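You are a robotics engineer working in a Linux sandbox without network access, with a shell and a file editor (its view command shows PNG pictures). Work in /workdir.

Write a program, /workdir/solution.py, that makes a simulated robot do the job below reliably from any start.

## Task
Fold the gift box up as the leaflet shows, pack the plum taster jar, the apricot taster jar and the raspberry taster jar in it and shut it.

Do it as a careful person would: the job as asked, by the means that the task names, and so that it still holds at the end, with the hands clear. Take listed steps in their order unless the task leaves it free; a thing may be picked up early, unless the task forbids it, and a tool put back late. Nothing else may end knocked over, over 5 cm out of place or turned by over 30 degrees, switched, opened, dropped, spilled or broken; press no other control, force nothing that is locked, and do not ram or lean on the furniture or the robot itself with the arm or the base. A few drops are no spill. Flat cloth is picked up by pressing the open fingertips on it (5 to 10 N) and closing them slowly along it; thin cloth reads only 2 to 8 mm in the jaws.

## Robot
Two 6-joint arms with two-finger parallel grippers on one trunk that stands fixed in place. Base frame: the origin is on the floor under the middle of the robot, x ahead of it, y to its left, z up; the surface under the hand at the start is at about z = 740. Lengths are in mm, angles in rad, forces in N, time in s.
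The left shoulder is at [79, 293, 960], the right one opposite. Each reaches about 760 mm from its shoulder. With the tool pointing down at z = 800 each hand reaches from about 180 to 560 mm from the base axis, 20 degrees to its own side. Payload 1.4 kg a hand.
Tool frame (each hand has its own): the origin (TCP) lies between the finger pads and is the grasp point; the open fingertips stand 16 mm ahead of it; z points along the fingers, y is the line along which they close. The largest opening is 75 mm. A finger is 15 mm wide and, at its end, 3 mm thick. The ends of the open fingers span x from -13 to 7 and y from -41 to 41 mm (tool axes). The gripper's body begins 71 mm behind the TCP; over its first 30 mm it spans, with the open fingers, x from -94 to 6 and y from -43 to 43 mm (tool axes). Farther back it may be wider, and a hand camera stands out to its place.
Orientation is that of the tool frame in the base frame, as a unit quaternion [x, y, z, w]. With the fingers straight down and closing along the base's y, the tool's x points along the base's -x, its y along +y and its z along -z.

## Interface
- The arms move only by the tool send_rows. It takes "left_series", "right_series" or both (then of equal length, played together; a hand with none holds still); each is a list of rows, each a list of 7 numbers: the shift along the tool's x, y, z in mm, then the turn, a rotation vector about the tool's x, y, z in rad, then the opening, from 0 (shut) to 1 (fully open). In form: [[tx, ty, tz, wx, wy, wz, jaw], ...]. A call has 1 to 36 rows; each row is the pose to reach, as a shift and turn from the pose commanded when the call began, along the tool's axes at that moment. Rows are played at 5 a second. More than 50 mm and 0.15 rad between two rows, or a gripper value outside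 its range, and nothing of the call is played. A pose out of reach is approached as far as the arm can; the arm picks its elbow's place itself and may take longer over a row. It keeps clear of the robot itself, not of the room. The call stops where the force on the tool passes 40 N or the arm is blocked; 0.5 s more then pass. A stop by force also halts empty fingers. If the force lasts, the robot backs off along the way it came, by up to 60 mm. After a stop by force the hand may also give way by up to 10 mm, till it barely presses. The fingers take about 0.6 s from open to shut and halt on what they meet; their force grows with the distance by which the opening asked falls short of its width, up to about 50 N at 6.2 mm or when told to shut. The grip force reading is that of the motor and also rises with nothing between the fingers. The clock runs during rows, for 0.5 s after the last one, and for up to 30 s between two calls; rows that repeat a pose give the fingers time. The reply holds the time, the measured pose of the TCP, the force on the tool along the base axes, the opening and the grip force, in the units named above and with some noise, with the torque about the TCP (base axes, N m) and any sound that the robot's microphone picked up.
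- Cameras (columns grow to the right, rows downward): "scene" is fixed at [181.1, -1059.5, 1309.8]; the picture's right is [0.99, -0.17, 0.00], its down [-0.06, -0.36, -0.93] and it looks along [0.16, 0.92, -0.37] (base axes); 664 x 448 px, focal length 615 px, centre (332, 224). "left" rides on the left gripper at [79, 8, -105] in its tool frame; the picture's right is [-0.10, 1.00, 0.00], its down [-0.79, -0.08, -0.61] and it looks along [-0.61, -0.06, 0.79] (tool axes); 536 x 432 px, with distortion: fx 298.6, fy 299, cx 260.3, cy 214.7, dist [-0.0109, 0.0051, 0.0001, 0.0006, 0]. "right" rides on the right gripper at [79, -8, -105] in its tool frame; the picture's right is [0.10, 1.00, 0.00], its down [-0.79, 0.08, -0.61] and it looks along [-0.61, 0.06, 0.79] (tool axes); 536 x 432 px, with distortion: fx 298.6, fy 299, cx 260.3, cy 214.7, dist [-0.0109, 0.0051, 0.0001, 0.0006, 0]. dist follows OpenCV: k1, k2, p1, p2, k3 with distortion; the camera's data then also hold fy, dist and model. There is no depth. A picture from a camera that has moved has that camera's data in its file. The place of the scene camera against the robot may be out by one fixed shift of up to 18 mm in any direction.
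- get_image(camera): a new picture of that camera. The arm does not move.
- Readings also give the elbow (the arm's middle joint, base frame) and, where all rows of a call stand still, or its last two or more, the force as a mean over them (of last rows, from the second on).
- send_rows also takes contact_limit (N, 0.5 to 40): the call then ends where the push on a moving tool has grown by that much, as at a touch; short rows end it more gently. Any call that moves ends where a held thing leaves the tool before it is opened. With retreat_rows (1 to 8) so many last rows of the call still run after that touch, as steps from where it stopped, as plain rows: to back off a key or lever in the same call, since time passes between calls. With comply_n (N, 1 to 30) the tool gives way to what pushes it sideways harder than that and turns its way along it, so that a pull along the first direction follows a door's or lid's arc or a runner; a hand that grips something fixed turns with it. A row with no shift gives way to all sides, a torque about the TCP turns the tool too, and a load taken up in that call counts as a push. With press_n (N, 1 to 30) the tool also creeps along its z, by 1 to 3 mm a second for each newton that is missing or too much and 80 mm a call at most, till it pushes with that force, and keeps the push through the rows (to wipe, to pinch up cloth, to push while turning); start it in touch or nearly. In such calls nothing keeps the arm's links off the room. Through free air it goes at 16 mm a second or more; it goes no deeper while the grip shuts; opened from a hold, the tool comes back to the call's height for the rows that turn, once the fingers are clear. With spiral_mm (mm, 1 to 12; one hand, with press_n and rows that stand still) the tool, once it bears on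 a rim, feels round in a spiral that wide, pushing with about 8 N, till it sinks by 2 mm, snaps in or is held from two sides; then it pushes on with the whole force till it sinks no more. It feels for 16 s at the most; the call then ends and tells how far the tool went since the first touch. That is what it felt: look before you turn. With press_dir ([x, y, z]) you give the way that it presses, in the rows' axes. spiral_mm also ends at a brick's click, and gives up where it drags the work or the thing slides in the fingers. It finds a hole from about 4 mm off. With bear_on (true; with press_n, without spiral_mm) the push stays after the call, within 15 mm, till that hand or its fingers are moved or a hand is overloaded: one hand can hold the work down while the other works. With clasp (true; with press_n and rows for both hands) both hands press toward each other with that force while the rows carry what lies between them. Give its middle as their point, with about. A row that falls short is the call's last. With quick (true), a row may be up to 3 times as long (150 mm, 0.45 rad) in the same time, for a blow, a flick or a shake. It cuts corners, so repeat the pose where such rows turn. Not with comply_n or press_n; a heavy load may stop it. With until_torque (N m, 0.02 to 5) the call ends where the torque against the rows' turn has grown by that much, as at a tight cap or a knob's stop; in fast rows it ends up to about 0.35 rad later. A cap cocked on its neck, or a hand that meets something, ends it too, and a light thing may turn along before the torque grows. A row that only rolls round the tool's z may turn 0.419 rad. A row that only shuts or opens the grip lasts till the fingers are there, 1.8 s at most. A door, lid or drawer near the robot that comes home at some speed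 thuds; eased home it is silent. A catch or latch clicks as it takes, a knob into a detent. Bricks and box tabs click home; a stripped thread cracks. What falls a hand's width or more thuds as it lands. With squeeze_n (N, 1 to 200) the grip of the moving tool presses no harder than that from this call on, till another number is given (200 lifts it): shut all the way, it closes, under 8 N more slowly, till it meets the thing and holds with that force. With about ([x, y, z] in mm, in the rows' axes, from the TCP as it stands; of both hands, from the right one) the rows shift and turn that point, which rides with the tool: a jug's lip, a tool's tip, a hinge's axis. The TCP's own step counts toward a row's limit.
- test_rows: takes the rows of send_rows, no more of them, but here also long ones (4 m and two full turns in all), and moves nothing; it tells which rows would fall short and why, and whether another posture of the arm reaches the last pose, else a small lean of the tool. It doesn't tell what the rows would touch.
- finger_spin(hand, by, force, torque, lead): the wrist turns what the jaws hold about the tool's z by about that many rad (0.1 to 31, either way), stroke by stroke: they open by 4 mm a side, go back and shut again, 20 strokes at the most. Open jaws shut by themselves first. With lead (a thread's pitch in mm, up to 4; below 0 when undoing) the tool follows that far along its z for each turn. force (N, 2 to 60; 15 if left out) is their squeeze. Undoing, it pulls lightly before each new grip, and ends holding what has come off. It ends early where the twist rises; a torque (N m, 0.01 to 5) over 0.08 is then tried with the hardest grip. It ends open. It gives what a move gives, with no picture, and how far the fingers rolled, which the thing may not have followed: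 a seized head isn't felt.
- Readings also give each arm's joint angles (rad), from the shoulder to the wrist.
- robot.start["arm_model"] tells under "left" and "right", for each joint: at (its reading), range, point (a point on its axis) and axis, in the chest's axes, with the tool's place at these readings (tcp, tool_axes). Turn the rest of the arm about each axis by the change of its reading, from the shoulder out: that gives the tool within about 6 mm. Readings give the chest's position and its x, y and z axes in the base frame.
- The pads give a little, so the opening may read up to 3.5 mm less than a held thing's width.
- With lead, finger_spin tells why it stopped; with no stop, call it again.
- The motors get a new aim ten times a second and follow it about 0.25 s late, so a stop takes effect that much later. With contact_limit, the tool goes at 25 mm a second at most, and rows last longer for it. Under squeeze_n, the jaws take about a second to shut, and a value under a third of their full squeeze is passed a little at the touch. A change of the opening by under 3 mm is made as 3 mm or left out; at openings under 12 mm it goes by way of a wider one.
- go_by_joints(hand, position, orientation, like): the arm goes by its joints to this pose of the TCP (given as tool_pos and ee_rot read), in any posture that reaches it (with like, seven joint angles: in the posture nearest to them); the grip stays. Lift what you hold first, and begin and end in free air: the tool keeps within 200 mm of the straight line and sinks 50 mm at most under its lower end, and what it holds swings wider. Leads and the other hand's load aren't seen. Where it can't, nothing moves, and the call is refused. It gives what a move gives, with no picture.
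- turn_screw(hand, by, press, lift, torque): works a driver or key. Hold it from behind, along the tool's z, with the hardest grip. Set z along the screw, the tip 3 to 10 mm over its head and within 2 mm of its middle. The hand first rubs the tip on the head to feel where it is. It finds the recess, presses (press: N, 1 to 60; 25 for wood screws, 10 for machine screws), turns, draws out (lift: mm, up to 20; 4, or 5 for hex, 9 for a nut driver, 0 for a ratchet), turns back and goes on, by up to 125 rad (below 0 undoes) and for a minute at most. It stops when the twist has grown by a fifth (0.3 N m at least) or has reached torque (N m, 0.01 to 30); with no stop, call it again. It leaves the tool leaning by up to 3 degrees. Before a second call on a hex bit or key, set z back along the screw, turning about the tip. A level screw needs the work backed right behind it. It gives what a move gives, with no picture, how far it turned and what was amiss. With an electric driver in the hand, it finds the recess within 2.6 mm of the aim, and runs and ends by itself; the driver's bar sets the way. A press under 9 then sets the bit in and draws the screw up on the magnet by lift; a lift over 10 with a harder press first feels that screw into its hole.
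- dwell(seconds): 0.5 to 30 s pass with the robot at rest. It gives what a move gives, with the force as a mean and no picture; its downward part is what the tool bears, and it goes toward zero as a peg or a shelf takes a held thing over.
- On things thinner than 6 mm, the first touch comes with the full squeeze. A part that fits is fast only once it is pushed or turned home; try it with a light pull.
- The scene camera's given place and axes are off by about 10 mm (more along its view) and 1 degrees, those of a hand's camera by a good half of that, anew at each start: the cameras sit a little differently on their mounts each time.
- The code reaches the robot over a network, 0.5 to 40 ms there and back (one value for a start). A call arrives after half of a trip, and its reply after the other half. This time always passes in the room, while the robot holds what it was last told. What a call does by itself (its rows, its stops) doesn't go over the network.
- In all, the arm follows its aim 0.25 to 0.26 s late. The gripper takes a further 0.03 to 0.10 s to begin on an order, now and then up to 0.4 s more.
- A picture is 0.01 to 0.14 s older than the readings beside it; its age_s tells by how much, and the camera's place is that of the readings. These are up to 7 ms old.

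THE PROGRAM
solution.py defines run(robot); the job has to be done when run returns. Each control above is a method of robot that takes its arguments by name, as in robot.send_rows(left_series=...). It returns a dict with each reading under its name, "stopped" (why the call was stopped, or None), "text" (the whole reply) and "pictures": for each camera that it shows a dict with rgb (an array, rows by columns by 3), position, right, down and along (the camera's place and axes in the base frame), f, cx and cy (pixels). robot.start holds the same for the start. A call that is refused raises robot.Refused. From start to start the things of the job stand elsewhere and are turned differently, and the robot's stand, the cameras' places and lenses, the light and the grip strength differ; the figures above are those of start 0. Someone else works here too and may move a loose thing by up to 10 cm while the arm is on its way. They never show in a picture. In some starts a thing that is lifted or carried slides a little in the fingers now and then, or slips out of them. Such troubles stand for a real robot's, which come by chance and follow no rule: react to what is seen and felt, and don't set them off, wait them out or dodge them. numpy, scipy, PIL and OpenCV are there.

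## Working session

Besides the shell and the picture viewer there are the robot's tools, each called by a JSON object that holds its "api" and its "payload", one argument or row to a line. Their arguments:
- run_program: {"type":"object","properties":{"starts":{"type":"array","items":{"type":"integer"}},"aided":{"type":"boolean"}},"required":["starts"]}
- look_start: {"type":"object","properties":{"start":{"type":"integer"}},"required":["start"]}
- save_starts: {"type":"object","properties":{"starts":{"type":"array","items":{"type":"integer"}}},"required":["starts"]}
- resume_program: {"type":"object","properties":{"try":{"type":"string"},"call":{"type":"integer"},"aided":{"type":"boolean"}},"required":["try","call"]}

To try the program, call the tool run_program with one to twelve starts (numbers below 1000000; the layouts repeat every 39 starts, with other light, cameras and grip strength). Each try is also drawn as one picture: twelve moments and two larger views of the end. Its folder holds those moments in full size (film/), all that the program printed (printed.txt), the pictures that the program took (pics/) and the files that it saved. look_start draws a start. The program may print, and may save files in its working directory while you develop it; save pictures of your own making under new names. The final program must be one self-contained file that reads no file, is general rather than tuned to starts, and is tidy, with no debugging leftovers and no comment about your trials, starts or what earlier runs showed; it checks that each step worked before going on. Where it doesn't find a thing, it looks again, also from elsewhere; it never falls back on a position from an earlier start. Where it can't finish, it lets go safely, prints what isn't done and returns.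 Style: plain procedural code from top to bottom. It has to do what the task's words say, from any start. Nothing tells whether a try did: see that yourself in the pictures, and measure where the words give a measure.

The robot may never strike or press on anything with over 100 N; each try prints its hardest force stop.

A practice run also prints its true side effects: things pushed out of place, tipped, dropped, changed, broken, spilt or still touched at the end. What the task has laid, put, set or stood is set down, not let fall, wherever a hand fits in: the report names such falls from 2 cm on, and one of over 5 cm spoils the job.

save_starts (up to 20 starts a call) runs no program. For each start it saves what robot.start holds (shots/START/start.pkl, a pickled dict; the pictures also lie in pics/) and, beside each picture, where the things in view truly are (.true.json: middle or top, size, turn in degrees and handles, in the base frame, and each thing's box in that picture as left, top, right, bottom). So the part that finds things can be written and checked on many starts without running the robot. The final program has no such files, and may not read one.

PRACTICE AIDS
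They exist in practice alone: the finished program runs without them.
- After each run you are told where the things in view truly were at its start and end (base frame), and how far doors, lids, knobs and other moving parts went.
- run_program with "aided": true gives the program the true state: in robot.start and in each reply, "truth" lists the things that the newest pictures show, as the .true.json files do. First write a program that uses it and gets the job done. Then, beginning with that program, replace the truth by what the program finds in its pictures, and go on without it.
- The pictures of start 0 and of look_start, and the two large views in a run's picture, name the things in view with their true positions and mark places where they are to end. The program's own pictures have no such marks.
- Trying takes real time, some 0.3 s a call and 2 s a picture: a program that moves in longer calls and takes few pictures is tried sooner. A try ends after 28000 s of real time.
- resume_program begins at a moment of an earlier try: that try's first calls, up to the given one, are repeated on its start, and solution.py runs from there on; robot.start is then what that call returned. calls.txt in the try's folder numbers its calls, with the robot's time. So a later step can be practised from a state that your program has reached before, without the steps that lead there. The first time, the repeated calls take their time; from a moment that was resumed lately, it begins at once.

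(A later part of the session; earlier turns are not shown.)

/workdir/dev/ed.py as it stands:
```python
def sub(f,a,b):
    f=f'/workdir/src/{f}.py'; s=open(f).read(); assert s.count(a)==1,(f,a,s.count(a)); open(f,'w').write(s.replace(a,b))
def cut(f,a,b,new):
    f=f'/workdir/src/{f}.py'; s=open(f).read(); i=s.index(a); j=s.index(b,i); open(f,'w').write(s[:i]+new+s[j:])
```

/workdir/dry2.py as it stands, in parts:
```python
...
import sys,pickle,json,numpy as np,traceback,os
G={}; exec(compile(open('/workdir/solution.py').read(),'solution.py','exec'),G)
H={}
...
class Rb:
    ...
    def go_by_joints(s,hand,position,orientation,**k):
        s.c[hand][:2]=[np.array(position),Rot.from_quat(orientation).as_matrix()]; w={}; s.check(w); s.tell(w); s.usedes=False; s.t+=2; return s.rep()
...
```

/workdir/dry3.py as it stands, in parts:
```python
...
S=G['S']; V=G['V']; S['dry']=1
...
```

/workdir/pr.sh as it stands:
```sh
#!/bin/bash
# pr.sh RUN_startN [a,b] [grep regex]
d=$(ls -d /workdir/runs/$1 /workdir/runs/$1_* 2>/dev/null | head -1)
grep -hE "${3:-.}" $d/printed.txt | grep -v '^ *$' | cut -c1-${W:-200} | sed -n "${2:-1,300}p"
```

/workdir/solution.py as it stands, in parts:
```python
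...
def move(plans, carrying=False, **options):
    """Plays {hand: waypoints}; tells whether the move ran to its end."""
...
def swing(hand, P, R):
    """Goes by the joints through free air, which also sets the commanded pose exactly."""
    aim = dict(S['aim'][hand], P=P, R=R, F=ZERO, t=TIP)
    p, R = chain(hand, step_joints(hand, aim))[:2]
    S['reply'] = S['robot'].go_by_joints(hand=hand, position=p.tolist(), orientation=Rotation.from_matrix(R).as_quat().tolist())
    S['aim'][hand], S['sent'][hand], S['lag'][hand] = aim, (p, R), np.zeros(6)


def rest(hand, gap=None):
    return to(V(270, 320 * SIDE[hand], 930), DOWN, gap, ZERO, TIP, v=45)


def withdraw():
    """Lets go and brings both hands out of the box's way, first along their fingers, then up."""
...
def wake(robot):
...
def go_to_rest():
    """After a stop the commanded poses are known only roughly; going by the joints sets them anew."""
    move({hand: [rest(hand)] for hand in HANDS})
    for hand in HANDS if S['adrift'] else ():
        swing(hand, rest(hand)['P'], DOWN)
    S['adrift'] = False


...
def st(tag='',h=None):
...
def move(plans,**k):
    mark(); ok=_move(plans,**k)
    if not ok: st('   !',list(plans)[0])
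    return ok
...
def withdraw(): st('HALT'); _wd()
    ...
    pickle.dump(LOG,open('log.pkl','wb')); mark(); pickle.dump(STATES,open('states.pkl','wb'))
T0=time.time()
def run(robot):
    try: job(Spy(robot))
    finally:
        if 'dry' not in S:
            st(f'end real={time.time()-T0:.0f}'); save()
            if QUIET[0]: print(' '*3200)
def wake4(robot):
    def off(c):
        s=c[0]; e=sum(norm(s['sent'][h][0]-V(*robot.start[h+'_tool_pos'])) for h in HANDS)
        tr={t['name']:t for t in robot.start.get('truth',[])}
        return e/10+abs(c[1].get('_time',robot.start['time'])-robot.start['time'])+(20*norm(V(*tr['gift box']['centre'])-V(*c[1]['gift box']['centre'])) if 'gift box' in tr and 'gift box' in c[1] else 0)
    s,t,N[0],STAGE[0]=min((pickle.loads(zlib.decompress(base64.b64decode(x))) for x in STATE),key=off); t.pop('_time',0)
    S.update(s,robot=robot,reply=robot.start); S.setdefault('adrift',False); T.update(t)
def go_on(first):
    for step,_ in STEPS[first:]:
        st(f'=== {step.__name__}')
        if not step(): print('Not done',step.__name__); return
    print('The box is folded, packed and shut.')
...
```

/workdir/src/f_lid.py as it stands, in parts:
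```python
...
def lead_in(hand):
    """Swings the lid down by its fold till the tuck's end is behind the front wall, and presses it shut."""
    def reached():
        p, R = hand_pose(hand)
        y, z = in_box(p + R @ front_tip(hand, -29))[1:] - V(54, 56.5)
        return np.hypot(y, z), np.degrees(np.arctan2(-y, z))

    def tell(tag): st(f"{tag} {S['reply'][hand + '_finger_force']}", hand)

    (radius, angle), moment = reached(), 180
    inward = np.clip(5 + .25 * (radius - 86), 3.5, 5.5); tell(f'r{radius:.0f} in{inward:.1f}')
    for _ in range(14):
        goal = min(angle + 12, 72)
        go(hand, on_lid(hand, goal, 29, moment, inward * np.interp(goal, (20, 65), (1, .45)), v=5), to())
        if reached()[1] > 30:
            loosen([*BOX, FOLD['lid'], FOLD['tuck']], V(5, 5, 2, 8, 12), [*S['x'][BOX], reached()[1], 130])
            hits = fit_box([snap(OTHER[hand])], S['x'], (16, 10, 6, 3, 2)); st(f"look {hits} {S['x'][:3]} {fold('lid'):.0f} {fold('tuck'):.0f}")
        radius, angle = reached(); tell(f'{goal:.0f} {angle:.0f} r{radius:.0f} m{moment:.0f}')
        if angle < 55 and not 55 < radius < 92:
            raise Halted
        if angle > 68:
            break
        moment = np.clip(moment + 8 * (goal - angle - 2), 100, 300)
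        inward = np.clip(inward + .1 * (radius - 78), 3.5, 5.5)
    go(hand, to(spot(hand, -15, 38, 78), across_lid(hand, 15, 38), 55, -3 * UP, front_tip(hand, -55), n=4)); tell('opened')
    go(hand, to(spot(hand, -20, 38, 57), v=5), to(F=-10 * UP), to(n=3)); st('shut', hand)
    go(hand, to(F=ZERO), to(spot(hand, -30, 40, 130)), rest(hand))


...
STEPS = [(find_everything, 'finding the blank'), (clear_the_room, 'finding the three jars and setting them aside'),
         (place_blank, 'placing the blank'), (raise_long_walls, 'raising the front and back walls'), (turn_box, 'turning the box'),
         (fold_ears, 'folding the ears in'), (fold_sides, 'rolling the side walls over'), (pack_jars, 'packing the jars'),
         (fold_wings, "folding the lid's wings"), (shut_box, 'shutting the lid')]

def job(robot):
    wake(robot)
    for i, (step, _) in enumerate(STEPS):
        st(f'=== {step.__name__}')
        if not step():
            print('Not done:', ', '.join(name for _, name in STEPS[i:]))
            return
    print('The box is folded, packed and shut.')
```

{"api": "resume_program", "payload": {
  "try": "076_start17",
  "call": 337,
  "aided": true
}}

```text
start 17: the program ran to its end; ended at 840 s after 87 calls; force stops 0; side effects: none; picture: runs/078_start17/film.png
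truly, at the start (base frame, mm): gift box middle [345.0, -7.0, 741.0], turned -55.0 degrees; plum taster jar middle [534.0, 294.0, 758.0], turned 43.0 degrees; gift box inside top [348.0, -4.0, 743.0], turned -55.0 degrees; apricot taster jar middle [459.0, 232.0, 758.0], turned -54.0 degrees; raspberry taster jar middle [475.0, -264.0, 758.0], turned -67.0 degrees; gift box front wall middle [278.0, -53.0, 741.0], turned to 0.0 degrees (shut 90.0, open 0.0); gift box right front ear middle [347.0, -150.0, 741.0], turned to -0.0 degrees (shut 90.0, open 0.0); gift box right outer wall middle [417.0, -110.0, 741.0], turned to -0.0 degrees (shut 90.0, open 0.0); gift box right wall top middle [435.0, -135.0, 741.0], turned to 0.0 degrees (shut 90.0, open 0.0); gift box right inner wall middle [452.0, -160.0, 741.0], turned to 0.0 degrees (shut 90.0, open 0.0); gift box back wall middle [412.0, 40.0, 741.0], turned to -0.0 degrees (shut 90.0, open 0.0); gift box right back ear middle [479.0, -58.0, 741.0], turned to 0.0 degrees (shut 90.0, open 0.0); gift box left front ear middle [211.0, 45.0, 741.0], turned to -0.0 degrees (shut 90.0, open 0.0); gift box left outer wall middle [273.0, 97.0, 741.0], turned to -0.0 degrees (shut 90.0, open 0.0); gift box left wall top middle [255.0, 122.0, 741.0], turned to 0.0 degrees (shut 90.0, open 0.0); gift box left back ear middle [343.0, 136.0, 741.0], turned to 0.0 degrees (shut 90.0, open 0.0)
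truly, at the end (base frame, mm): gift box middle [431.0, -26.0, 741.0], turned -89.0 degrees; gift box right wall top middle [433.0, -121.0, 796.0], turned to 93.7 degrees (shut 90.0, open 0.0); gift box right outer wall middle [433.0, -125.0, 769.0], turned to 89.5 degrees (shut 90.0, open 0.0); gift box right inner wall middle [433.0, -117.0, 769.0], turned to 85.5 degrees (shut 90.0, open 0.0); gift box right lid wing middle [433.0, -113.0, 774.0], turned to 89.8 degrees (shut 90.0, open 0.0); gift box left wall top middle [430.0, 69.0, 796.0], turned to 93.2 degrees (shut 90.0, open 0.0); gift box left outer wall middle [429.0, 72.0, 769.0], turned to 89.5 degrees (shut 90.0, open 0.0); gift box left inner wall middle [430.0, 65.0, 769.0], turned to 86.0 degrees (shut 90.0, open 0.0); gift box left lid wing middle [430.0, 61.0, 774.0], turned to 89.8 degrees (shut 90.0, open 0.0); gift box front wall middle [377.0, -27.0, 769.0], turned to 89.2 degrees (shut 90.0, open 0.0); gift box tuck flap middle [380.0, -27.0, 768.0], turned to 88.3 degrees (shut 90.0, open 0.0); gift box lid middle [432.0, -26.0, 794.0], turned to 91.2 degrees (shut 90.0, open 0.0); gift box back wall middle [485.0, -25.0, 769.0], turned to 91.3 degrees (shut 90.0, open 0.0)
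truly, parts that move: gift box front wall turns from 90 (shut) to 0 (open) degrees: 0 at the start, -0.1 to 143.3 on the way, 89.2 at the end; gift box right front ear turns from 90 (shut) to 0 (open) degrees: -0 at the start, -14.9 to 165.7 on the way, 89.5 at the end; gift box right outer wall turns from 90 (shut) to 0 (open) degrees: -0 at the start, -0.1 to 92 on the way, 89.5 at the end; gift box right wall top turns from 90 (shut) to 0 (open) degrees: 0 at the start, 0 to 94.3 on the way, 93.7 at the end; gift box right inner wall turns from 90 (shut) to 0 (open) degrees: 0 at the start, 0 to 110.6 on the way, 85.5 at the end; gift box back wall turns from 90 (shut) to 0 (open) degrees: -0 at the start, -0.1 to 150.3 on the way, 91.3 at the end; gift box right back ear turns from 90 (shut) to 0 (open) degrees: 0 at the start, -30.6 to 164.2 on the way, 89.5 at the end; gift box left front ear turns from 90 (shut) to 0 (open) degrees: -0 at the start, -14.9 to 167.7 on the way, 89.5 at the end
```

```bash
cd /workdir; W=230 ./pr.sh 078_start17 | head -32
```

```text
#341 seen 823 de[1 -1.8 -0.2] | box=[425 -27 -89] front=89 back=89 tuck=11 lfe=90 lbe=90 lo=90 lt=93 li=86 rfe=90 rbe=90 ro=90 rt=94 ri=85 pjar=[394 7 761] ajar=[439 -30 761] rjar=[398 -66 761]
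{(-38, -22): array([-35., -30.,   0.]), (38, -22): array([ 40., -28.,   0.]), (0, 17): array([ 6., 14.,  0.])}
#342 > reseat 
#345 picked l tip[-35 -28 40] err[0 2 0] op42 pjar=[395 5 762]
#348 open l tip[-40 -23 38] err[-2 -1 2] op51 pjar=[401 8 761]
#353 seen 827 de[0.9 -1.8 -0.2] lid+3 | pjar=[400 11 761]
{(-38, -22): array([-39., -24.,   0.]), (38, -22): array([ 40., -28.,   0.]), (0, 17): array([ 6., 14.,  0.])}
#354 > reseat 
#357 picked r tip[40 -27 40] err[0 1 0] op42 rjar=[398 -67 762]
#360 open r tip[37 -21 39] err[-1 1 3] op51 ajar=[441 -29 761] rjar=[405 -63 761]
#365 seen 822 de[0.9 -1.9 -0.2] lid+3 | rjar=[404 -65 761]
{(-38, -22): array([-39., -24.,   0.]), (38, -22): array([ 39., -23.,   0.]), (0, 17): array([ 4., 15.,  0.])}
#366 > reseat 
#369 picked r tip[3 16 42] err[-1 1 2] op42 ajar=[441 -30 762]
#372 open r tip[-2 19 42] err[-2 2 6] op51 ajar=[445 -26 761]
#377 seen 824 de[0.9 -1.8 -0.2] lid+3 | ajar=[444 -28 761]
{(-38, -22): array([-39., -24.,   0.]), (38, -22): array([ 39., -23.,   0.]), (0, 17): array([ 3., 19.,  0.])}
#378 === fold_wings t=731 real=798
#378 > fold_wing_held r
#379 hold l tip[-41 -28 38] err[-2 -4 1] op0 pjar=[401 10 761]
#380 50 r tip[113 29 96] err[0 0 -3] op0 back=91 lid=5 rw=39 pjar=[402 10 761]
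#381 wing r tip[57 58 104] err[3 8 5] op0 box=[426 -27 -89] back=88 lid=-6 rw=172
#387 seen 811 de[0 -1.8 -0.3] | lid=-1 rw=90 pjar=[403 9 761]
#388 > fold_wing_held l
#389 hold r tip[41 -25 39] err[2 -2 2] op0 rjar=[406 -64 761]
#390 50 l tip[-113 29 97] err[0 0 -2] op0 back=91 lw=40 pjar=[403 10 761] rjar=[407 -63 761]
#391 wing l tip[-58 57 104] err[-5 7 5] op0 back=88 lid=-6 lw=172 pjar=[403 9 761]
#397 seen 777 de[0.2 -1.8 -0.3] | lid=-1 lw=90 pjar=[403 10 761] rjar=[408 -63 761]
#398 === shut_box t=790 real=865
#398 > shut_lid r
#400 pinch l tip[-40 53 183] err[-2 -1 -2] op2 ajar=[445 -28 761]
#401 folded l tip[-39 31 163] err[-1 -1 -1] op2 box=[427 -27 -90] lid=1 tuck=82
```

```bash
cd /workdir; python3 - <<'E'
exec(open('dev/ed.py').read())
s=open('src/f_lid.py').read(); i=s.index('def job(robot)')
open('src/f_lid.py','w').write(s[:i]+'''def run(robot):
    wake(robot)
    left_to_do = list(STEPS)
    try:
        while left_to_do:
            st(f'=== {left_to_do[0][0].__name__}')
            if not left_to_do[0][0]():
                break
            del left_to_do[0]
    except Lost:
        print('The box is out of sight.')
        go_to_rest()
    except robot.Refused as refusal:
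        print('A move was refused:', refusal)
        withdraw()
    print('Not done: ' + ', '.join(name for _, name in left_to_do) if left_to_do else 'The box is folded, packed and shut.')
''')
sub('dbg','T0=time.time()\n','T0=time.time(); job=run\n')
cut('b_move',"    S['reply'] = S['robot'].go_by_joints","def rest(",'''    try:
        S['reply'] = S['robot'].go_by_joints(hand=hand, position=p.tolist(), orientation=Rotation.from_matrix(R).as_quat().tolist())
        S['aim'][hand], S['sent'][hand], S['lag'][hand] = aim, (p, R), np.zeros(6)
    except S['robot'].Refused:
        move({hand: [dict(aim, v=45, n=1)]})


''')
E
cat > mkfinal.py <<'E'
"""builds the final solution.py from src without the dev prints"""
import re,ast,subprocess
s=''.join(open(f'/workdir/src/{f}.py').read() for f in 'a_geom b_move c_see d_prep d_fold e_side f_lid'.split())
out=[]
for l in s.split('\n'):
    if re.match(r'\s*(def tell|st\(|tell\()',l): continue
    l=re.sub(r'; (st|tell)\(.*$','',l); l=l.replace('hits = fit_box','fit_box'); out.append(l)
s='\n'.join(out); s=re.sub(r'\n\n\n+(?=    )','\n\n',s); s=re.sub(r'\n{4,}','\n\n\n',s)
open('/workdir/solution.py','w').write(s); t=ast.parse(s)
names={n.id for n in ast.walk(t) if isinstance(n,ast.Name) and isinstance(n.ctx,ast.Load)}
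top=[n.name for n in t.body if isinstance(n,(ast.FunctionDef,ast.ClassDef))]+[x.id for n in t.body if isinstance(n,ast.Assign) for g in n.targets for x in ast.walk(g) if isinstance(x,ast.Name)]
print('unused',[n for n in top if n not in names and n!='run'],'debug',names&{'st','tell'},'lines',s.count('\n'),'longest',max(map(len,out)))
E
python3 mkfinal.py; ./mk2 dbg; python3 dry3.py 20 | tail -3
```

```text
unused ['slack'] debug set() lines 1604 longest 152
=== shut_box
The box is folded, packed and shut.
time 700 calls 244
```

{"api": "run_program", "payload": {
  "starts": [18,20,21,23,24,25,26,27,28,29,30,15],
  "aided": true
}}

```text
start 18: the program ran to its end; ended at 773 s after 383 calls; force stops 0; side effects: none; picture: runs/079_start18/film.png
truly, at the start (base frame, mm): gift box middle [456.0, -60.0, 741.0], turned -25.0 degrees; plum taster jar middle [458.0, 190.0, 758.0], turned 94.0 degrees; gift box inside top [457.0, -57.0, 743.0], turned -25.0 degrees; apricot taster jar middle [532.0, 312.0, 758.0], turned 81.0 degrees; raspberry taster jar middle [411.0, -425.0, 758.0], turned 176.0 degrees; gift box left front ear middle [314.0, -82.0, 741.0], turned to -0.0 degrees (shut 90.0, open 0.0); gift box left back ear middle [383.0, 63.0, 741.0], turned to 0.0 degrees (shut 90.0, open 0.0); gift box left inner wall middle [286.0, 20.0, 741.0], turned to -0.0 degrees (shut 90.0, open 0.0); gift box left wall top middle [314.0, 7.0, 741.0], turned to -0.0 degrees (shut 90.0, open 0.0); gift box front wall middle [421.0, -134.0, 741.0], turned to 0.0 degrees (shut 90.0, open 0.0); gift box left lid wing middle [428.0, 132.0, 741.0], turned to 0.0 degrees (shut 90.0, open 0.0); gift box left outer wall middle [342.0, -6.0, 741.0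], turned to -0.0 degrees (shut 90.0, open 0.0); gift box back wall middle [491.0, 14.0, 741.0], turned to -0.0 degrees (shut 90.0, open 0.0); gift box lid middle [525.0, 86.0, 741.0], turned to -0.0 degrees (shut 90.0, open 0.0); gift box right front ear middle [528.0, -183.0, 741.0], turned to -0.0 degrees (shut 90.0, open 0.0); gift box tuck flap middle [557.0, 155.0, 741.0], turned to -0.0 degrees (shut 90.0, open 0.0)
truly, at the end (base frame, mm): gift box middle [439.0, -30.0, 741.0], turned -90.0 degrees; gift box right wall top middle [439.0, -125.0, 796.0], turned to 94.0 degrees (shut 90.0, open 0.0); gift box right outer wall middle [439.0, -129.0, 769.0], turned to 89.5 degrees (shut 90.0, open 0.0); gift box right inner wall middle [439.0, -121.0, 769.0], turned to 85.2 degrees (shut 90.0, open 0.0); gift box right lid wing middle [439.0, -117.0, 774.0], turned to 89.8 degrees (shut 90.0, open 0.0); gift box left wall top middle [439.0, 65.0, 796.0], turned to 93.5 degrees (shut 90.0, open 0.0); gift box left outer wall middle [439.0, 68.0, 769.0], turned to 89.5 degrees (shut 90.0, open 0.0); gift box left inner wall middle [439.0, 61.0, 769.0], turned to 85.8 degrees (shut 90.0, open 0.0); gift box left lid wing middle [439.0, 57.0, 774.0], turned to 90.0 degrees (shut 90.0, open 0.0); gift box front wall middle [384.0, -30.0, 769.0], turned to 89.1 degrees (shut 90.0, open 0.0); gift box tuck flap middle [387.0, -30.0, 768.0], turned to 88.3 degrees (shut 90.0, open 0.0); gift box lid middle [439.0, -30.0, 794.0], turned to 91.2 degrees (shut 90.0, open 0.0); gift box back wall middle [492.0, -30.0, 769.0], turned to 91.3 degrees (shut 90.0, open 0.0)
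truly, parts that move: gift box left front ear turns from 90 (shut) to 0 (open) degrees: -0 at the start, -23.4 to 165.6 on the way, 89.5 at the end; gift box left back ear turns from 90 (shut) to 0 (open) degrees: 0 at the start, -28.3 to 164.6 on the way, 89.5 at the end; gift box left inner wall turns from 90 (shut) to 0 (open) degrees: -0 at the start, -0 to 110.3 on the way, 85.8 at the end; gift box left wall top turns from 90 (shut) to 0 (open) degrees: -0 at the start, -0 to 98.6 on the way, 93.5 at the end; gift box front wall turns from 90 (shut) to 0 (open) degrees: 0 at the start, 0 to 147.4 on the way, 89.1 at the end; gift box left lid wing turns from 90 (shut) to 0 (open) degrees: 0 at the start, 0 to 172 on the way, 90 at the end; gift box left outer wall turns from 90 (shut) to 0 (open) degrees: -0 at the start, -0.2 to 90.2 on the way, 89.5 at the end; gift box back wall turns from 90 (shut) to 0 (open) degrees: -0 at the start, -0.1 to 149.7 on the way, 91.3 at the end

start 20: the program ran to its end; ended at 770 s after 378 calls; force stops 1, the hardest at 40 N; side effects: none; picture: runs/079_start20/film.png
truly, at the start (base frame, mm): gift box middle [502.0, -102.0, 742.0], turned 105.0 degrees; plum taster jar middle [320.0, 6.0, 758.0], turned 160.0 degrees; gift box inside top [498.0, -103.0, 743.0], turned 105.0 degrees; apricot taster jar middle [312.0, 215.0, 758.0], turned -13.0 degrees; raspberry taster jar middle [486.0, -422.0, 758.0], turned -144.0 degrees; gift box left lid wing middle [373.0, -248.0, 742.0], turned to 0.0 degrees (shut 90.0, open 0.0); gift box right lid wing middle [317.0, -41.0, 742.0], turned to -0.0 degrees (shut 90.0, open 0.0); gift box left back ear middle [456.0, -237.0, 742.0], turned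 to 0.0 degrees (shut 90.0, open 0.0); gift box lid middle [346.0, -144.0, 742.0], turned to -0.0 degrees (shut 90.0, open 0.0); gift box right back ear middle [393.0, -9.0, 742.0], turned to -0.0 degrees (shut 90.0, open 0.0); gift box tuck flap middle [272.0, -164.0, 742.0], turned to 0.0 degrees (shut 90.0, open 0.0); gift box back wall middle [423.0, -123.0, 742.0], turned to 0.0 degrees (shut 90.0, open 0.0); gift box right inner wall middle [453.0, 79.0, 742.0], turned to 0.0 degrees (shut 90.0, open 0.0); gift box right wall top middle [461.0, 49.0, 742.0], turned to -0.0 degrees (shut 90.0, open 0.0); gift box left outer wall middle [535.0, -224.0, 742.0], turned to -0.0 degrees (shut 90.0, open 0.0); gift box left wall top middle [543.0, -253.0, 742.0], turned to 0.0 degrees (shut 90.0, open 0.0)
truly, at the end (base frame, mm): gift box left wall top middle [445.0, 110.0, 796.0], turned to 94.4 degrees (shut 90.0, open 0.0); gift box left outer wall middle [445.0, 113.0, 769.0], turned to 89.5 degrees (shut 90.0, open 0.0); gift box right wall top middle [438.0, -81.0, 797.0], turned to 76.3 degrees (shut 90.0, open 0.0); gift box left inner wall middle [445.0, 106.0, 769.0], turned to 84.9 degrees (shut 90.0, open 0.0); gift box left lid wing middle [445.0, 101.0, 774.0], turned to 89.9 degrees (shut 90.0, open 0.0); gift box right outer wall middle [438.0, -84.0, 769.0], turned to 89.7 degrees (shut 90.0, open 0.0); gift box right inner wall middle [438.0, -77.0, 771.0], turned to 102.8 degrees (shut 90.0, open 0.0); gift box front wall middle [387.0, 16.0, 769.0], turned to 89.1 degrees (shut 90.0, open 0.0); gift box tuck flap middle [390.0, 16.0, 768.0], turned to 88.4 degrees (shut 90.0, open 0.0); gift box lid middle [442.0, 14.0, 794.0], turned to 91.2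 degrees (shut 90.0, open 0.0); gift box back wall middle [495.0, 13.0, 769.0], turned to 91.3 degrees (shut 90.0, open 0.0)
truly, parts that move: gift box left lid wing turns from 90 (shut) to 0 (open) degrees: 0 at the start, -1.2 to 172 on the way, 89.9 at the end; gift box right lid wing turns from 90 (shut) to 0 (open) degrees: -0 at the start, -0 to 172 on the way, 89.9 at the end; gift box left back ear turns from 90 (shut) to 0 (open) degrees: 0 at the start, -28.7 to 165.6 on the way, 89.5 at the end; gift box lid turns from 90 (shut) to 0 (open) degrees: -0 at the start, -6 to 91.2 on the way, 91.2 at the end; gift box right back ear turns from 90 (shut) to 0 (open) degrees: -0 at the start, -28.7 to 163.2 on the way, 89.5 at the end; gift box tuck flap turns from 90 (shut) to 0 (open) degrees: 0 at the start, -0.2 to 131.8 on the way, 88.4 at the end; gift box back wall turns from 90 (shut) to 0 (open) degrees: 0 at the start, 0 to 149.8 on the way, 91.3 at the end; gift box right inner wall turns from 90 (shut) to 0 (open) degrees: 0 at the start, 0 to 111.7 on the way, 102.8 at the end

start 21: the program ran to its end; ended at 811 s after 394 calls; force stops 0; side effects: none; picture: runs/079_start21/film.png
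truly, at the start (base frame, mm): gift box middle [384.0, -79.0, 741.0], turned -86.0 degrees; plum taster jar middle [507.0, 150.0, 758.0], turned 75.0 degrees; gift box inside top [388.0, -79.0, 743.0], turned -86.0 degrees; apricot taster jar middle [637.0, 168.0, 758.0], turned -22.0 degrees; raspberry taster jar middle [512.0, -241.0, 758.0], turned -83.0 degrees; gift box right outer wall middle [392.0, -205.0, 741.0], turned to -0.0 degrees (shut 90.0, open 0.0); gift box right wall top middle [394.0, -236.0, 741.0], turned to 0.0 degrees (shut 90.0, open 0.0); gift box right front ear middle [311.0, -202.0, 741.0], turned to -0.0 degrees (shut 90.0, open 0.0); gift box right inner wall middle [396.0, -266.0, 741.0], turned to 0.0 degrees (shut 90.0, open 0.0); gift box right back ear middle [471.0, -192.0, 741.0], turned to 0.0 degrees (shut 90.0, open 0.0); gift box front wall middle [303.0, -84.0, 741.0], turned to 0.0 degrees (shut 90.0, open 0.0); gift box back wall middle [466.0, -74.0, 741.0], turned to -0.0 degrees (shut 90.0, open 0.0); gift box right lid wing middle [553.0, -176.0, 741.0], turned to 0.0 degrees (shut 90.0, open 0.0); gift box lid middle [545.0, -69.0, 741.0], turned to -0.0 degrees (shut 90.0, open 0.0); gift box left front ear middle [297.0, 34.0, 741.0], turned to -0.0 degrees (shut 90.0, open 0.0); gift box left outer wall middle [376.0, 47.0, 741.0], turned to -0.0 degrees (shut 90.0, open 0.0)
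truly, at the end (base frame, mm): gift box right wall top middle [426.0, -114.0, 796.0], turned to 94.1 degrees (shut 90.0, open 0.0); gift box right outer wall middle [427.0, -117.0, 769.0], turned to 89.5 degrees (shut 90.0, open 0.0); gift box right inner wall middle [426.0, -110.0, 769.0], turned to 85.1 degrees (shut 90.0, open 0.0); gift box right lid wing middle [427.0, -106.0, 774.0], turned to 90.0 degrees (shut 90.0, open 0.0); gift box left wall top middle [424.0, 77.0, 796.0], turned to 94.3 degrees (shut 90.0, open 0.0); gift box left outer wall middle [424.0, 80.0, 769.0], turned to 89.5 degrees (shut 90.0, open 0.0); gift box left inner wall middle [424.0, 73.0, 769.0], turned to 85.0 degrees (shut 90.0, open 0.0); gift box left lid wing middle [424.0, 68.0, 774.0], turned to 90.1 degrees (shut 90.0, open 0.0); gift box front wall middle [371.0, -20.0, 769.0], turned to 89.1 degrees (shut 90.0, open 0.0); gift box tuck flap middle [374.0, -19.0, 768.0], turned to 88.4 degrees (shut 90.0, open 0.0); gift box lid middle [425.0, -19.0, 794.0], turned to 91.2 degrees (shut 90.0, open 0.0); gift box back wall middle [478.0, -18.0, 769.0], turned to 91.3 degrees (shut 90.0, open 0.0)
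truly, parts that move: gift box right outer wall turns from 90 (shut) to 0 (open) degrees: -0 at the start, -0.2 to 91.6 on the way, 89.5 at the end; gift box right wall top turns from 90 (shut) to 0 (open) degrees: 0 at the start, 0 to 94.6 on the way, 94.1 at the end; gift box right front ear turns from 90 (shut) to 0 (open) degrees: -0 at the start, -20 to 168.2 on the way, 89.4 at the end; gift box right inner wall turns from 90 (shut) to 0 (open) degrees: 0 at the start, 0 to 110.7 on the way, 85.1 at the end; gift box right back ear turns from 90 (shut) to 0 (open) degrees: 0 at the start, -31.3 to 162.1 on the way, 89.5 at the end; gift box front wall turns from 90 (shut) to 0 (open) degrees: 0 at the start, 0 to 146 on the way, 89.1 at the end; gift box back wall turns from 90 (shut) to 0 (open) degrees: -0 at the start, -0.1 to 150.6 on the way, 91.3 at the end; gift box right lid wing turns from 90 (shut) to 0 (open) degrees: 0 at the start, -1.1 to 172 on the way, 90 at the end

start 23: the program ran to its end; ended at 812 s after 402 calls; force stops 0; side effects: none; picture: runs/079_start23/film.png
truly, at the start (base frame, mm): gift box middle [467.0, 42.0, 741.0], turned -126.0 degrees; plum taster jar middle [623.0, 267.0, 758.0], turned -136.0 degrees; gift box inside top [470.0, 40.0, 743.0], turned -126.0 degrees; apricot taster jar middle [436.0, 318.0, 758.0], turned -11.0 degrees; raspberry taster jar middle [493.0, -247.0, 758.0], turned 93.0 degrees; gift box right inner wall middle [358.0, -109.0, 741.0], turned to 0.0 degrees (shut 90.0, open 0.0); gift box right wall top middle [376.0, -85.0, 741.0], turned to 0.0 degrees (shut 90.0, open 0.0); gift box right outer wall middle [394.0, -60.0, 741.0], turned to -0.0 degrees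 (shut 90.0, open 0.0); gift box right front ear middle [333.0, -7.0, 741.0], turned to -0.0 degrees (shut 90.0, open 0.0); gift box right back ear middle [463.0, -101.0, 741.0], turned to 0.0 degrees (shut 90.0, open 0.0); gift box front wall middle [401.0, 90.0, 741.0], turned to 0.0 degrees (shut 90.0, open 0.0); gift box right lid wing middle [537.0, -139.0, 741.0], turned to 0.0 degrees (shut 90.0, open 0.0); gift box back wall middle [533.0, -5.0, 741.0], turned to -0.0 degrees (shut 90.0, open 0.0); gift box lid middle [598.0, -52.0, 741.0], turned to -0.0 degrees (shut 90.0, open 0.0); gift box left front ear middle [471.0, 185.0, 741.0], turned to -0.0 degrees (shut 90.0, open 0.0); gift box left outer wall middle [541.0, 145.0, 741.0], turned to -0.0 degrees (shut 90.0, open 0.0)
truly, at the end (base frame, mm): gift box left wall top middle [420.0, 96.0, 796.0], turned to 94.2 degrees (shut 90.0, open 0.0); gift box right wall top middle [426.0, -94.0, 796.0], turned to 94.1 degrees (shut 90.0, open 0.0); gift box left outer wall middle [420.0, 99.0, 769.0], turned to 89.5 degrees (shut 90.0, open 0.0); gift box right outer wall middle [426.0, -98.0, 769.0], turned to 89.5 degrees (shut 90.0, open 0.0); gift box left lid wing middle [421.0, 88.0, 774.0], turned to 89.8 degrees (shut 90.0, open 0.0); gift box right inner wall middle [425.0, -90.0, 769.0], turned to 85.1 degrees (shut 90.0, open 0.0); gift box right lid wing middle [426.0, -86.0, 774.0], turned to 90.2 degrees (shut 90.0, open 0.0); gift box front wall middle [369.0, -1.0, 769.0], turned to 89.1 degrees (shut 90.0, open 0.0); gift box tuck flap middle [372.0, -1.0, 768.0], turned to 88.3 degrees (shut 90.0, open 0.0); gift box lid middle [423.0, 1.0, 794.0], turned to 91.2 degrees (shut 90.0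, open 0.0); gift box back wall middle [476.0, 2.0, 769.0], turned to 91.3 degrees (shut 90.0, open 0.0)
truly, parts that move: gift box right inner wall turns from 90 (shut) to 0 (open) degrees: 0 at the start, 0 to 112.9 on the way, 85.1 at the end; gift box right wall top turns from 90 (shut) to 0 (open) degrees: 0 at the start, 0 to 97.3 on the way, 94.1 at the end; gift box right outer wall turns from 90 (shut) to 0 (open) degrees: -0 at the start, -0.4 to 90.4 on the way, 89.5 at the end; gift box right front ear turns from 90 (shut) to 0 (open) degrees: -0 at the start, -28.8 to 170.7 on the way, 89.4 at the end; gift box right back ear turns from 90 (shut) to 0 (open) degrees: 0 at the start, -28.8 to 165.6 on the way, 89.5 at the end; gift box front wall turns from 90 (shut) to 0 (open) degrees: 0 at the start, 0 to 149.8 on the way, 89.1 at the end; gift box right lid wing turns from 90 (shut) to 0 (open) degrees: 0 at the start, -1.5 to 172 on the way, 90.2 at the end; gift box back wall turns from 90 (shut) to 0 (open) degrees: -0 at the start, -0.1 to 149.8 on the way, 91.3 at the end

start 24: the program ran to its end; ended at 769 s after 374 calls; force stops 0; side effects: none; picture: runs/079_start24/film.png
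truly, at the start (base frame, mm): gift box middle [448.0, 78.0, 741.0], turned -129.0 degrees; plum taster jar middle [592.0, 340.0, 758.0], turned 90.0 degrees; gift box inside top [451.0, 75.0, 743.0], turned -129.0 degrees; apricot taster jar middle [401.0, 281.0, 758.0], turned 60.0 degrees; raspberry taster jar middle [366.0, -273.0, 758.0], turned 0.0 degrees; gift box front wall middle [384.0, 129.0, 741.0], turned to 0.0 degrees (shut 90.0, open 0.0); gift box left front ear middle [459.0, 221.0, 741.0], turned to -0.0 degrees (shut 90.0, open 0.0); gift box right inner wall middle [331.0, -68.0, 741.0], turned to 0.0 degrees (shut 90.0, open 0.0); gift box right wall top middle [350.0, -45.0, 741.0], turned to 0.0 degrees (shut 90.0, open 0.0); gift box right front ear middle [311.0, 35.0, 741.0], turned to -0.0 degrees (shut 90.0, open 0.0); gift box right outer wall middle [369.0, -20.0, 741.0], turned to -0.0 degrees (shut 90.0, open 0.0); gift box right back ear middle [436.0, -65.0, 741.0], turned to 0.0 degrees (shut 90.0, open 0.0); gift box left outer wall middle [526.0, 176.0, 741.0], turned to -0.0 degrees (shut 90.0, open 0.0); gift box left wall top middle [546.0, 200.0, 741.0], turned to 0.0 degrees (shut 90.0, open 0.0); gift box left inner wall middle [565.0, 224.0, 741.0], turned to 0.0 degrees (shut 90.0, open 0.0); gift box right lid wing middle [507.0, -107.0, 741.0], turned to 0.0 degrees (shut 90.0, open 0.0)
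truly, at the end (base frame, mm): gift box left wall top middle [442.0, 105.0, 796.0], turned to 94.3 degrees (shut 90.0, open 0.0); gift box left outer wall middle [442.0, 108.0, 769.0], turned to 89.5 degrees (shut 90.0, open 0.0); gift box right wall top middle [444.0, -86.0, 796.0], turned to 94.2 degrees (shut 90.0, open 0.0); gift box left inner wall middle [442.0, 101.0, 769.0], turned to 84.9 degrees (shut 90.0, open 0.0); gift box left lid wing middle [443.0, 97.0, 774.0], turned to 90.0 degrees (shut 90.0, open 0.0); gift box right outer wall middle [444.0, -89.0, 769.0], turned to 89.5 degrees (shut 90.0, open 0.0); gift box right inner wall middle [444.0, -82.0, 769.0], turned to 85.1 degrees (shut 90.0, open 0.0); gift box right lid wing middle [444.0, -77.0, 774.0], turned to 89.9 degrees (shut 90.0, open 0.0); gift box front wall middle [389.0, 9.0, 769.0], turned to 89.1 degrees (shut 90.0, open 0.0); gift box tuck flap middle [392.0, 9.0, 768.0], turned to 88.3 degrees (shut 90.0, open 0.0); gift box lid middle [444.0, 10.0, 794.0], turned to 91.2 degrees (shut 90.0, open 0.0); gift box back wall middle [497.0, 10.0, 769.0], turned to 91.3 degrees (shut 90.0, open 0.0)
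truly, parts that move: gift box front wall turns from 90 (shut) to 0 (open) degrees: 0 at the start, 0 to 147.5 on the way, 89.1 at the end; gift box left front ear turns from 90 (shut) to 0 (open) degrees: -0 at the start, -23.5 to 167.8 on the way, 89.5 at the end; gift box right inner wall turns from 90 (shut) to 0 (open) degrees: 0 at the start, 0 to 111.8 on the way, 85.1 at the end; gift box right wall top turns from 90 (shut) to 0 (open) degrees: 0 at the start, 0 to 94.9 on the way, 94.2 at the end; gift box right front ear turns from 90 (shut) to 0 (open) degrees: -0 at the start, -23.5 to 169.7 on the way, 89.4 at the end; gift box right outer wall turns from 90 (shut) to 0 (open) degrees: -0 at the start, -0.3 to 91.4 on the way, 89.5 at the end; gift box right back ear turns from 90 (shut) to 0 (open) degrees: 0 at the start, -28.8 to 162.1 on the way, 89.5 at the end; gift box left outer wall turns from 90 (shut) to 0 (open) degrees: -0 at the start, -0.2 to 90.4 on the way, 89.5 at the end

start 25: the program ran to its end; ended at 757 s after 373 calls; force stops 1, the hardest at 40 N; side effects: none; picture: runs/079_start25/film.png
truly, at the start (base frame, mm): gift box middle [298.0, 156.0, 741.0], turned 150.0 degrees; plum taster jar middle [318.0, 306.0, 758.0], turned 161.0 degrees; gift box inside top [296.0, 152.0, 743.0], turned 150.0 degrees; apricot taster jar middle [486.0, 361.0, 758.0], turned 150.0 degrees; raspberry taster jar middle [453.0, -220.0, 758.0], turned -23.0 degrees; gift box left lid wing middle [311.0, -38.0, 741.0], turned to 0.0 degrees (shut 90.0, open 0.0); gift box lid middle [218.0, 15.0, 741.0], turned to -0.0 degrees (shut 90.0, open 0.0); gift box left back ear middle [362.0, 28.0, 741.0], turned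 to 0.0 degrees (shut 90.0, open 0.0); gift box tuck flap middle [181.0, -51.0, 741.0], turned to -0.0 degrees (shut 90.0, open 0.0); gift box back wall middle [258.0, 85.0, 741.0], turned to -0.0 degrees (shut 90.0, open 0.0); gift box right front ear middle [235.0, 284.0, 741.0], turned to -0.0 degrees (shut 90.0, open 0.0); gift box front wall middle [338.0, 226.0, 741.0], turned to 0.0 degrees (shut 90.0, open 0.0); gift box left outer wall middle [408.0, 94.0, 741.0], turned to -0.0 degrees (shut 90.0, open 0.0); gift box left wall top middle [434.0, 78.0, 741.0], turned to 0.0 degrees (shut 90.0, open 0.0); gift box right back ear middle [155.0, 145.0, 741.0], turned to 0.0 degrees (shut 90.0, open 0.0); gift box left inner wall middle [461.0, 63.0, 741.0], turned to 0.0 degrees (shut 90.0, open 0.0)
truly, at the end (base frame, mm): gift box left wall top middle [444.0, 94.0, 796.0], turned to 93.5 degrees (shut 90.0, open 0.0); gift box right wall top middle [449.0, -96.0, 796.0], turned to 94.1 degrees (shut 90.0, open 0.0); gift box left outer wall middle [444.0, 97.0, 769.0], turned to 89.5 degrees (shut 90.0, open 0.0); gift box left inner wall middle [444.0, 90.0, 769.0], turned to 85.8 degrees (shut 90.0, open 0.0); gift box left lid wing middle [445.0, 86.0, 774.0], turned to 89.9 degrees (shut 90.0, open 0.0); gift box right outer wall middle [449.0, -100.0, 769.0], turned to 89.5 degrees (shut 90.0, open 0.0); gift box right inner wall middle [448.0, -93.0, 769.0], turned to 85.2 degrees (shut 90.0, open 0.0); gift box right lid wing middle [449.0, -88.0, 774.0], turned to 89.9 degrees (shut 90.0, open 0.0); gift box front wall middle [392.0, -2.0, 769.0], turned to 89.2 degrees (shut 90.0, open 0.0); gift box tuck flap middle [395.0, -2.0, 768.0], turned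 to 88.3 degrees (shut 90.0, open 0.0); gift box lid middle [447.0, -1.0, 794.0], turned to 91.2 degrees (shut 90.0, open 0.0); gift box back wall middle [500.0, 0.0, 769.0], turned to 91.3 degrees (shut 90.0, open 0.0)
truly, parts that move: gift box left lid wing turns from 90 (shut) to 0 (open) degrees: 0 at the start, -0.1 to 172 on the way, 89.9 at the end; gift box lid turns from 90 (shut) to 0 (open) degrees: -0 at the start, -6.3 to 91.2 on the way, 91.2 at the end; gift box left back ear turns from 90 (shut) to 0 (open) degrees: 0 at the start, -28.9 to 162.7 on the way, 89.5 at the end; gift box tuck flap turns from 90 (shut) to 0 (open) degrees: -0 at the start, -0 to 129.4 on the way, 88.3 at the end; gift box back wall turns from 90 (shut) to 0 (open) degrees: -0 at the start, -0 to 149.8 on the way, 91.3 at the end; gift box right front ear turns from 90 (shut) to 0 (open) degrees: -0 at the start, -28.5 to 167.8 on the way, 89.4 at the end; gift box front wall turns from 90 (shut) to 0 (open) degrees: 0 at the start, 0 to 149.6 on the way, 89.2 at the end; gift box left outer wall turns from 90 (shut) to 0 (open) degrees: -0 at the start, -0.2 to 90.4 on the way, 89.5 at the end

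start 26: the program ran to its end; ended at 837 s after 440 calls; force stops 0; side effects: none; picture: runs/079_start26/film.png
truly, at the start (base frame, mm): gift box middle [473.0, -19.0, 741.0], turned 174.0 degrees; plum taster jar middle [540.0, 127.0, 758.0], turned -176.0 degrees; gift box inside top [473.0, -23.0, 743.0], turned 174.0 degrees; apricot taster jar middle [583.0, 247.0, 758.0], turned -22.0 degrees; raspberry taster jar middle [465.0, -379.0, 758.0], turned 32.0 degrees; gift box right lid wing middle [351.0, -170.0, 741.0], turned to 0.0 degrees (shut 90.0, open 0.0); gift box right back ear middle [347.0, -87.0, 741.0], turned to 0.0 degrees (shut 90.0, open 0.0); gift box right wall top middle [317.0, -4.0, 741.0], turned to 0.0 degrees (shut 90.0, open 0.0); gift box right inner wall middle [287.0, -1.0, 741.0], turned to 0.0 degrees (shut 90.0, open 0.0); gift box right outer wall middle [347.0, -7.0, 741.0], turned to -0.0 degrees (shut 90.0, open 0.0); gift box lid middle [457.0, -180.0, 741.0], turned to -0.0 degrees (shut 90.0, open 0.0); gift box tuck flap middle [450.0, -256.0, 741.0], turned to -0.0 degrees (shut 90.0, open 0.0); gift box back wall middle [465.0, -100.0, 741.0], turned to -0.0 degrees (shut 90.0, open 0.0); gift box right front ear middle [363.0, 72.0, 741.0], turned to -0.0 degrees (shut 90.0, open 0.0); gift box left lid wing middle [564.0, -191.0, 741.0], turned to 0.0 degrees (shut 90.0, open 0.0); gift box front wall middle [481.0, 62.0, 741.0], turned to 0.0 degrees (shut 90.0, open 0.0)
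truly, at the end (base frame, mm): gift box middle [437.0, 12.0, 741.0], turned -89.0 degrees; gift box left wall top middle [436.0, 107.0, 796.0], turned to 94.5 degrees (shut 90.0, open 0.0); gift box right wall top middle [438.0, -83.0, 796.0], turned to 93.7 degrees (shut 90.0, open 0.0); gift box left outer wall middle [436.0, 110.0, 769.0], turned to 89.5 degrees (shut 90.0, open 0.0); gift box left inner wall middle [436.0, 103.0, 769.0], turned to 84.8 degrees (shut 90.0, open 0.0); gift box left lid wing middle [436.0, 99.0, 774.0], turned to 90.1 degrees (shut 90.0, open 0.0); gift box right outer wall middle [438.0, -87.0, 769.0], turned to 89.5 degrees (shut 90.0, open 0.0); gift box right inner wall middle [438.0, -80.0, 769.0], turned to 85.6 degrees (shut 90.0, open 0.0); gift box right lid wing middle [439.0, -75.0, 774.0], turned to 90.0 degrees (shut 90.0, open 0.0); gift box front wall middle [383.0, 11.0, 769.0], turned to 89.1 degrees (shut 90.0, open 0.0); gift box tuck flap middle [386.0, 11.0, 768.0], turned to 88.3 degrees (shut 90.0, open 0.0); gift box lid middle [437.0, 12.0, 794.0], turned to 91.2 degrees (shut 90.0, open 0.0); gift box back wall middle [490.0, 12.0, 769.0], turned to 91.3 degrees (shut 90.0, open 0.0)
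truly, parts that move: gift box right lid wing turns from 90 (shut) to 0 (open) degrees: 0 at the start, 0 to 172 on the way, 90 at the end; gift box right back ear turns from 90 (shut) to 0 (open) degrees: 0 at the start, -30.5 to 161.2 on the way, 89.5 at the end; gift box right wall top turns from 90 (shut) to 0 (open) degrees: 0 at the start, -0.1 to 94.3 on the way, 93.7 at the end; gift box right inner wall turns from 90 (shut) to 0 (open) degrees: 0 at the start, 0 to 111.9 on the way, 85.6 at the end; gift box right outer wall turns from 90 (shut) to 0 (open) degrees: -0 at the start, -0.2 to 90.7 on the way, 89.5 at the end; gift box lid turns from 90 (shut) to 0 (open) degrees: -0 at the start, -6.1 to 91.2 on the way, 91.2 at the end; gift box tuck flap turns from 90 (shut) to 0 (open) degrees: -0 at the start, -0 to 129.6 on the way, 88.3 at the end; gift box back wall turns from 90 (shut) to 0 (open) degrees: -0 at the start, -0 to 150.4 on the way, 91.3 at the end

start 27: the program ran to its end; ended at 758 s after 447 calls; force stops 0; side effects: none; picture: runs/079_start27/film.png
truly, at the start (base frame, mm): gift box middle [315.0, 80.0, 741.0], turned -85.0 degrees; plum taster jar middle [324.0, 496.0, 758.0], turned 167.0 degrees; gift box inside top [319.0, 81.0, 743.0], turned -85.0 degrees; apricot taster jar middle [528.0, 341.0, 758.0], turned 146.0 degrees; raspberry taster jar middle [429.0, -124.0, 758.0], turned 122.0 degrees; gift box right front ear middle [245.0, -44.0, 741.0], turned to -0.0 degrees (shut 90.0, open 0.0); gift box left inner wall middle [299.0, 267.0, 741.0], turned to 0.0 degrees (shut 90.0, open 0.0); gift box right outer wall middle [325.0, -45.0, 741.0], turned to -0.0 degrees (shut 90.0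, open 0.0); gift box left wall top middle [302.0, 237.0, 741.0], turned to 0.0 degrees (shut 90.0, open 0.0); gift box right wall top middle [328.0, -76.0, 741.0], turned to 0.0 degrees (shut 90.0, open 0.0); gift box front wall middle [234.0, 74.0, 741.0], turned to 0.0 degrees (shut 90.0, open 0.0); gift box left outer wall middle [304.0, 206.0, 741.0], turned to -0.0 degrees (shut 90.0, open 0.0); gift box right inner wall middle [330.0, -106.0, 741.0], turned to 0.0 degrees (shut 90.0, open 0.0); gift box left front ear middle [225.0, 192.0, 741.0], turned to -0.0 degrees (shut 90.0, open 0.0); gift box right back ear middle [404.0, -31.0, 741.0], turned to 0.0 degrees (shut 90.0, open 0.0); gift box back wall middle [396.0, 87.0, 741.0], turned to -0.0 degrees (shut 90.0, open 0.0)
truly, at the end (base frame, mm): gift box middle [429.0, -30.0, 741.0], turned -89.0 degrees; plum taster jar middle [324.0, 496.0, 758.0], turned 167.0 degrees; gift box inside top [433.0, -30.0, 743.0], turned -89.0 degrees; apricot taster jar middle [526.0, 417.0, 758.0], turned 155.0 degrees; raspberry taster jar middle [433.0, -420.0, 758.0], turned 79.0 degrees; gift box right wall top middle [431.0, -125.0, 796.0], turned to 93.3 degrees (shut 90.0, open 0.0); gift box right lid wing middle [488.0, -136.0, 850.0], turned to 0.5 degrees (shut 90.0, open 0.0); gift box right outer wall middle [431.0, -128.0, 769.0], turned to 89.5 degrees (shut 90.0, open 0.0); gift box right inner wall middle [430.0, -121.0, 769.0], turned to 86.0 degrees (shut 90.0, open 0.0); gift box right back ear middle [461.0, -124.0, 768.0], turned to 89.5 degrees (shut 90.0, open 0.0); gift box left wall top middle [428.0, 65.0, 796.0], turned to 93.8 degrees (shut 90.0, open 0.0); gift box left lid wing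 middle [485.0, 78.0, 850.0], turned to 0.2 degrees (shut 90.0, open 0.0); gift box left outer wall middle [428.0, 69.0, 769.0], turned to 89.5 degrees (shut 90.0, open 0.0); gift box front wall middle [375.0, -31.0, 769.0], turned to 89.4 degrees (shut 90.0, open 0.0); gift box left inner wall middle [428.0, 62.0, 769.0], turned to 85.4 degrees (shut 90.0, open 0.0); gift box tuck flap middle [485.0, -29.0, 925.0], turned to 11.4 degrees (shut 90.0, open 0.0)
truly, parts that move: gift box right front ear turns from 90 (shut) to 0 (open) degrees: -0 at the start, -19.2 to 167.6 on the way, 89.5 at the end; gift box left inner wall turns from 90 (shut) to 0 (open) degrees: 0 at the start, -0.1 to 110.1 on the way, 85.4 at the end; gift box right outer wall turns from 90 (shut) to 0 (open) degrees: -0 at the start, -0.2 to 91 on the way, 89.5 at the end; gift box left wall top turns from 90 (shut) to 0 (open) degrees: 0 at the start, 0 to 98.9 on the way, 93.8 at the end; gift box right wall top turns from 90 (shut) to 0 (open) degrees: 0 at the start, -0.6 to 95 on the way, 93.3 at the end; gift box front wall turns from 90 (shut) to 0 (open) degrees: 0 at the start, 0 to 145.7 on the way, 89.4 at the end; gift box left outer wall turns from 90 (shut) to 0 (open) degrees: -0 at the start, -0.2 to 90.4 on the way, 89.5 at the end; gift box right inner wall turns from 90 (shut) to 0 (open) degrees: 0 at the start, -0.1 to 110.6 on the way, 86 at the end

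start 28: the program ran to its end; ended at 843 s after 428 calls; force stops 0; side effects: none; picture: runs/079_start28/film.png
truly, at the start (base frame, mm): gift box middle [514.0, 71.0, 741.0], turned 91.0 degrees; plum taster jar middle [327.0, 460.0, 758.0], turned 166.0 degrees; gift box inside top [510.0, 70.0, 743.0], turned 91.0 degrees; apricot taster jar middle [355.0, 375.0, 758.0], turned 96.0 degrees; raspberry taster jar middle [458.0, -277.0, 758.0], turned 32.0 degrees; gift box left lid wing middle [354.0, -40.0, 741.0], turned to 0.0 degrees (shut 90.0, open 0.0); gift box right lid wing middle [349.0, 174.0, 741.0], turned to 0.0 degrees (shut 90.0, open 0.0); gift box left back ear middle [436.0, -50.0, 741.0], turned to 0.0 degrees (shut 90.0, open 0.0); gift box right back ear middle [431.0, 187.0, 741.0], turned to 0.0 degrees (shut 90.0, open 0.0); gift box lid middle [352.0, 67.0, 741.0], turned to -0.0 degrees (shut 90.0, open 0.0); gift box tuck flap middle [276.0, 65.0, 741.0], turned to -0.0 degrees (shut 90.0, open 0.0); gift box back wall middle [432.0, 69.0, 741.0], turned to -0.0 degrees (shut 90.0, open 0.0); gift box left wall top middle [517.0, -86.0, 741.0], turned to 0.0 degrees (shut 90.0, open 0.0); gift box left outer wall middle [516.0, -55.0, 741.0], turned to -0.0 degrees (shut 90.0, open 0.0); gift box left inner wall middle [518.0, -117.0, 741.0], turned to 0.0 degrees (shut 90.0, open 0.0); gift box right inner wall middle [510.0, 258.0, 741.0], turned to 0.0 degrees (shut 90.0, open 0.0)
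truly, at the end (base frame, mm): gift box right wall top middle [436.0, -106.0, 797.0], turned to 90.3 degrees (shut 90.0, open 0.0); gift box right outer wall middle [436.0, -110.0, 769.0], turned to 89.5 degrees (shut 90.0, open 0.0); gift box left wall top middle [432.0, 84.0, 796.0], turned to 93.6 degrees (shut 90.0, open 0.0); gift box right inner wall middle [436.0, -103.0, 769.0], turned to 88.9 degrees (shut 90.0, open 0.0); gift box right lid wing middle [437.0, -98.0, 774.0], turned to 89.8 degrees (shut 90.0, open 0.0); gift box left outer wall middle [431.0, 87.0, 769.0], turned to 89.5 degrees (shut 90.0, open 0.0); gift box left inner wall middle [432.0, 80.0, 769.0], turned to 85.6 degrees (shut 90.0, open 0.0); gift box left lid wing middle [432.0, 76.0, 774.0], turned to 90.0 degrees (shut 90.0, open 0.0); gift box front wall middle [380.0, -13.0, 769.0], turned to 89.1 degrees (shut 90.0, open 0.0); gift box tuck flap middle [383.0, -13.0, 768.0], turned to 88.4 degrees (shut 90.0, open 0.0); gift box lid middle [434.0, -11.0, 794.0], turned to 91.2 degrees (shut 90.0, open 0.0); gift box back wall middle [487.0, -10.0, 769.0], turned to 91.3 degrees (shut 90.0, open 0.0)
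truly, parts that move: gift box left lid wing turns from 90 (shut) to 0 (open) degrees: 0 at the start, -0.1 to 172 on the way, 90 at the end; gift box right lid wing turns from 90 (shut) to 0 (open) degrees: 0 at the start, 0 to 172 on the way, 89.8 at the end; gift box left back ear turns from 90 (shut) to 0 (open) degrees: 0 at the start, -25.9 to 166.9 on the way, 89.5 at the end; gift box right back ear turns from 90 (shut) to 0 (open) degrees: 0 at the start, -25.9 to 163.4 on the way, 89.5 at the end; gift box lid turns from 90 (shut) to 0 (open) degrees: -0 at the start, -6.3 to 91.2 on the way, 91.2 at the end; gift box tuck flap turns from 90 (shut) to 0 (open) degrees: -0 at the start, -0 to 130.3 on the way, 88.4 at the end; gift box back wall turns from 90 (shut) to 0 (open) degrees: -0 at the start, -0.2 to 148.5 on the way, 91.3 at the end; gift box left wall top turns from 90 (shut) to 0 (open) degrees: 0 at the start, 0 to 99.1 on the way, 93.6 at the end

start 29: the program ran to its end; ended at 766 s after 387 calls; force stops 1, the hardest at 40 N; side effects: none; picture: runs/079_start29/film.png
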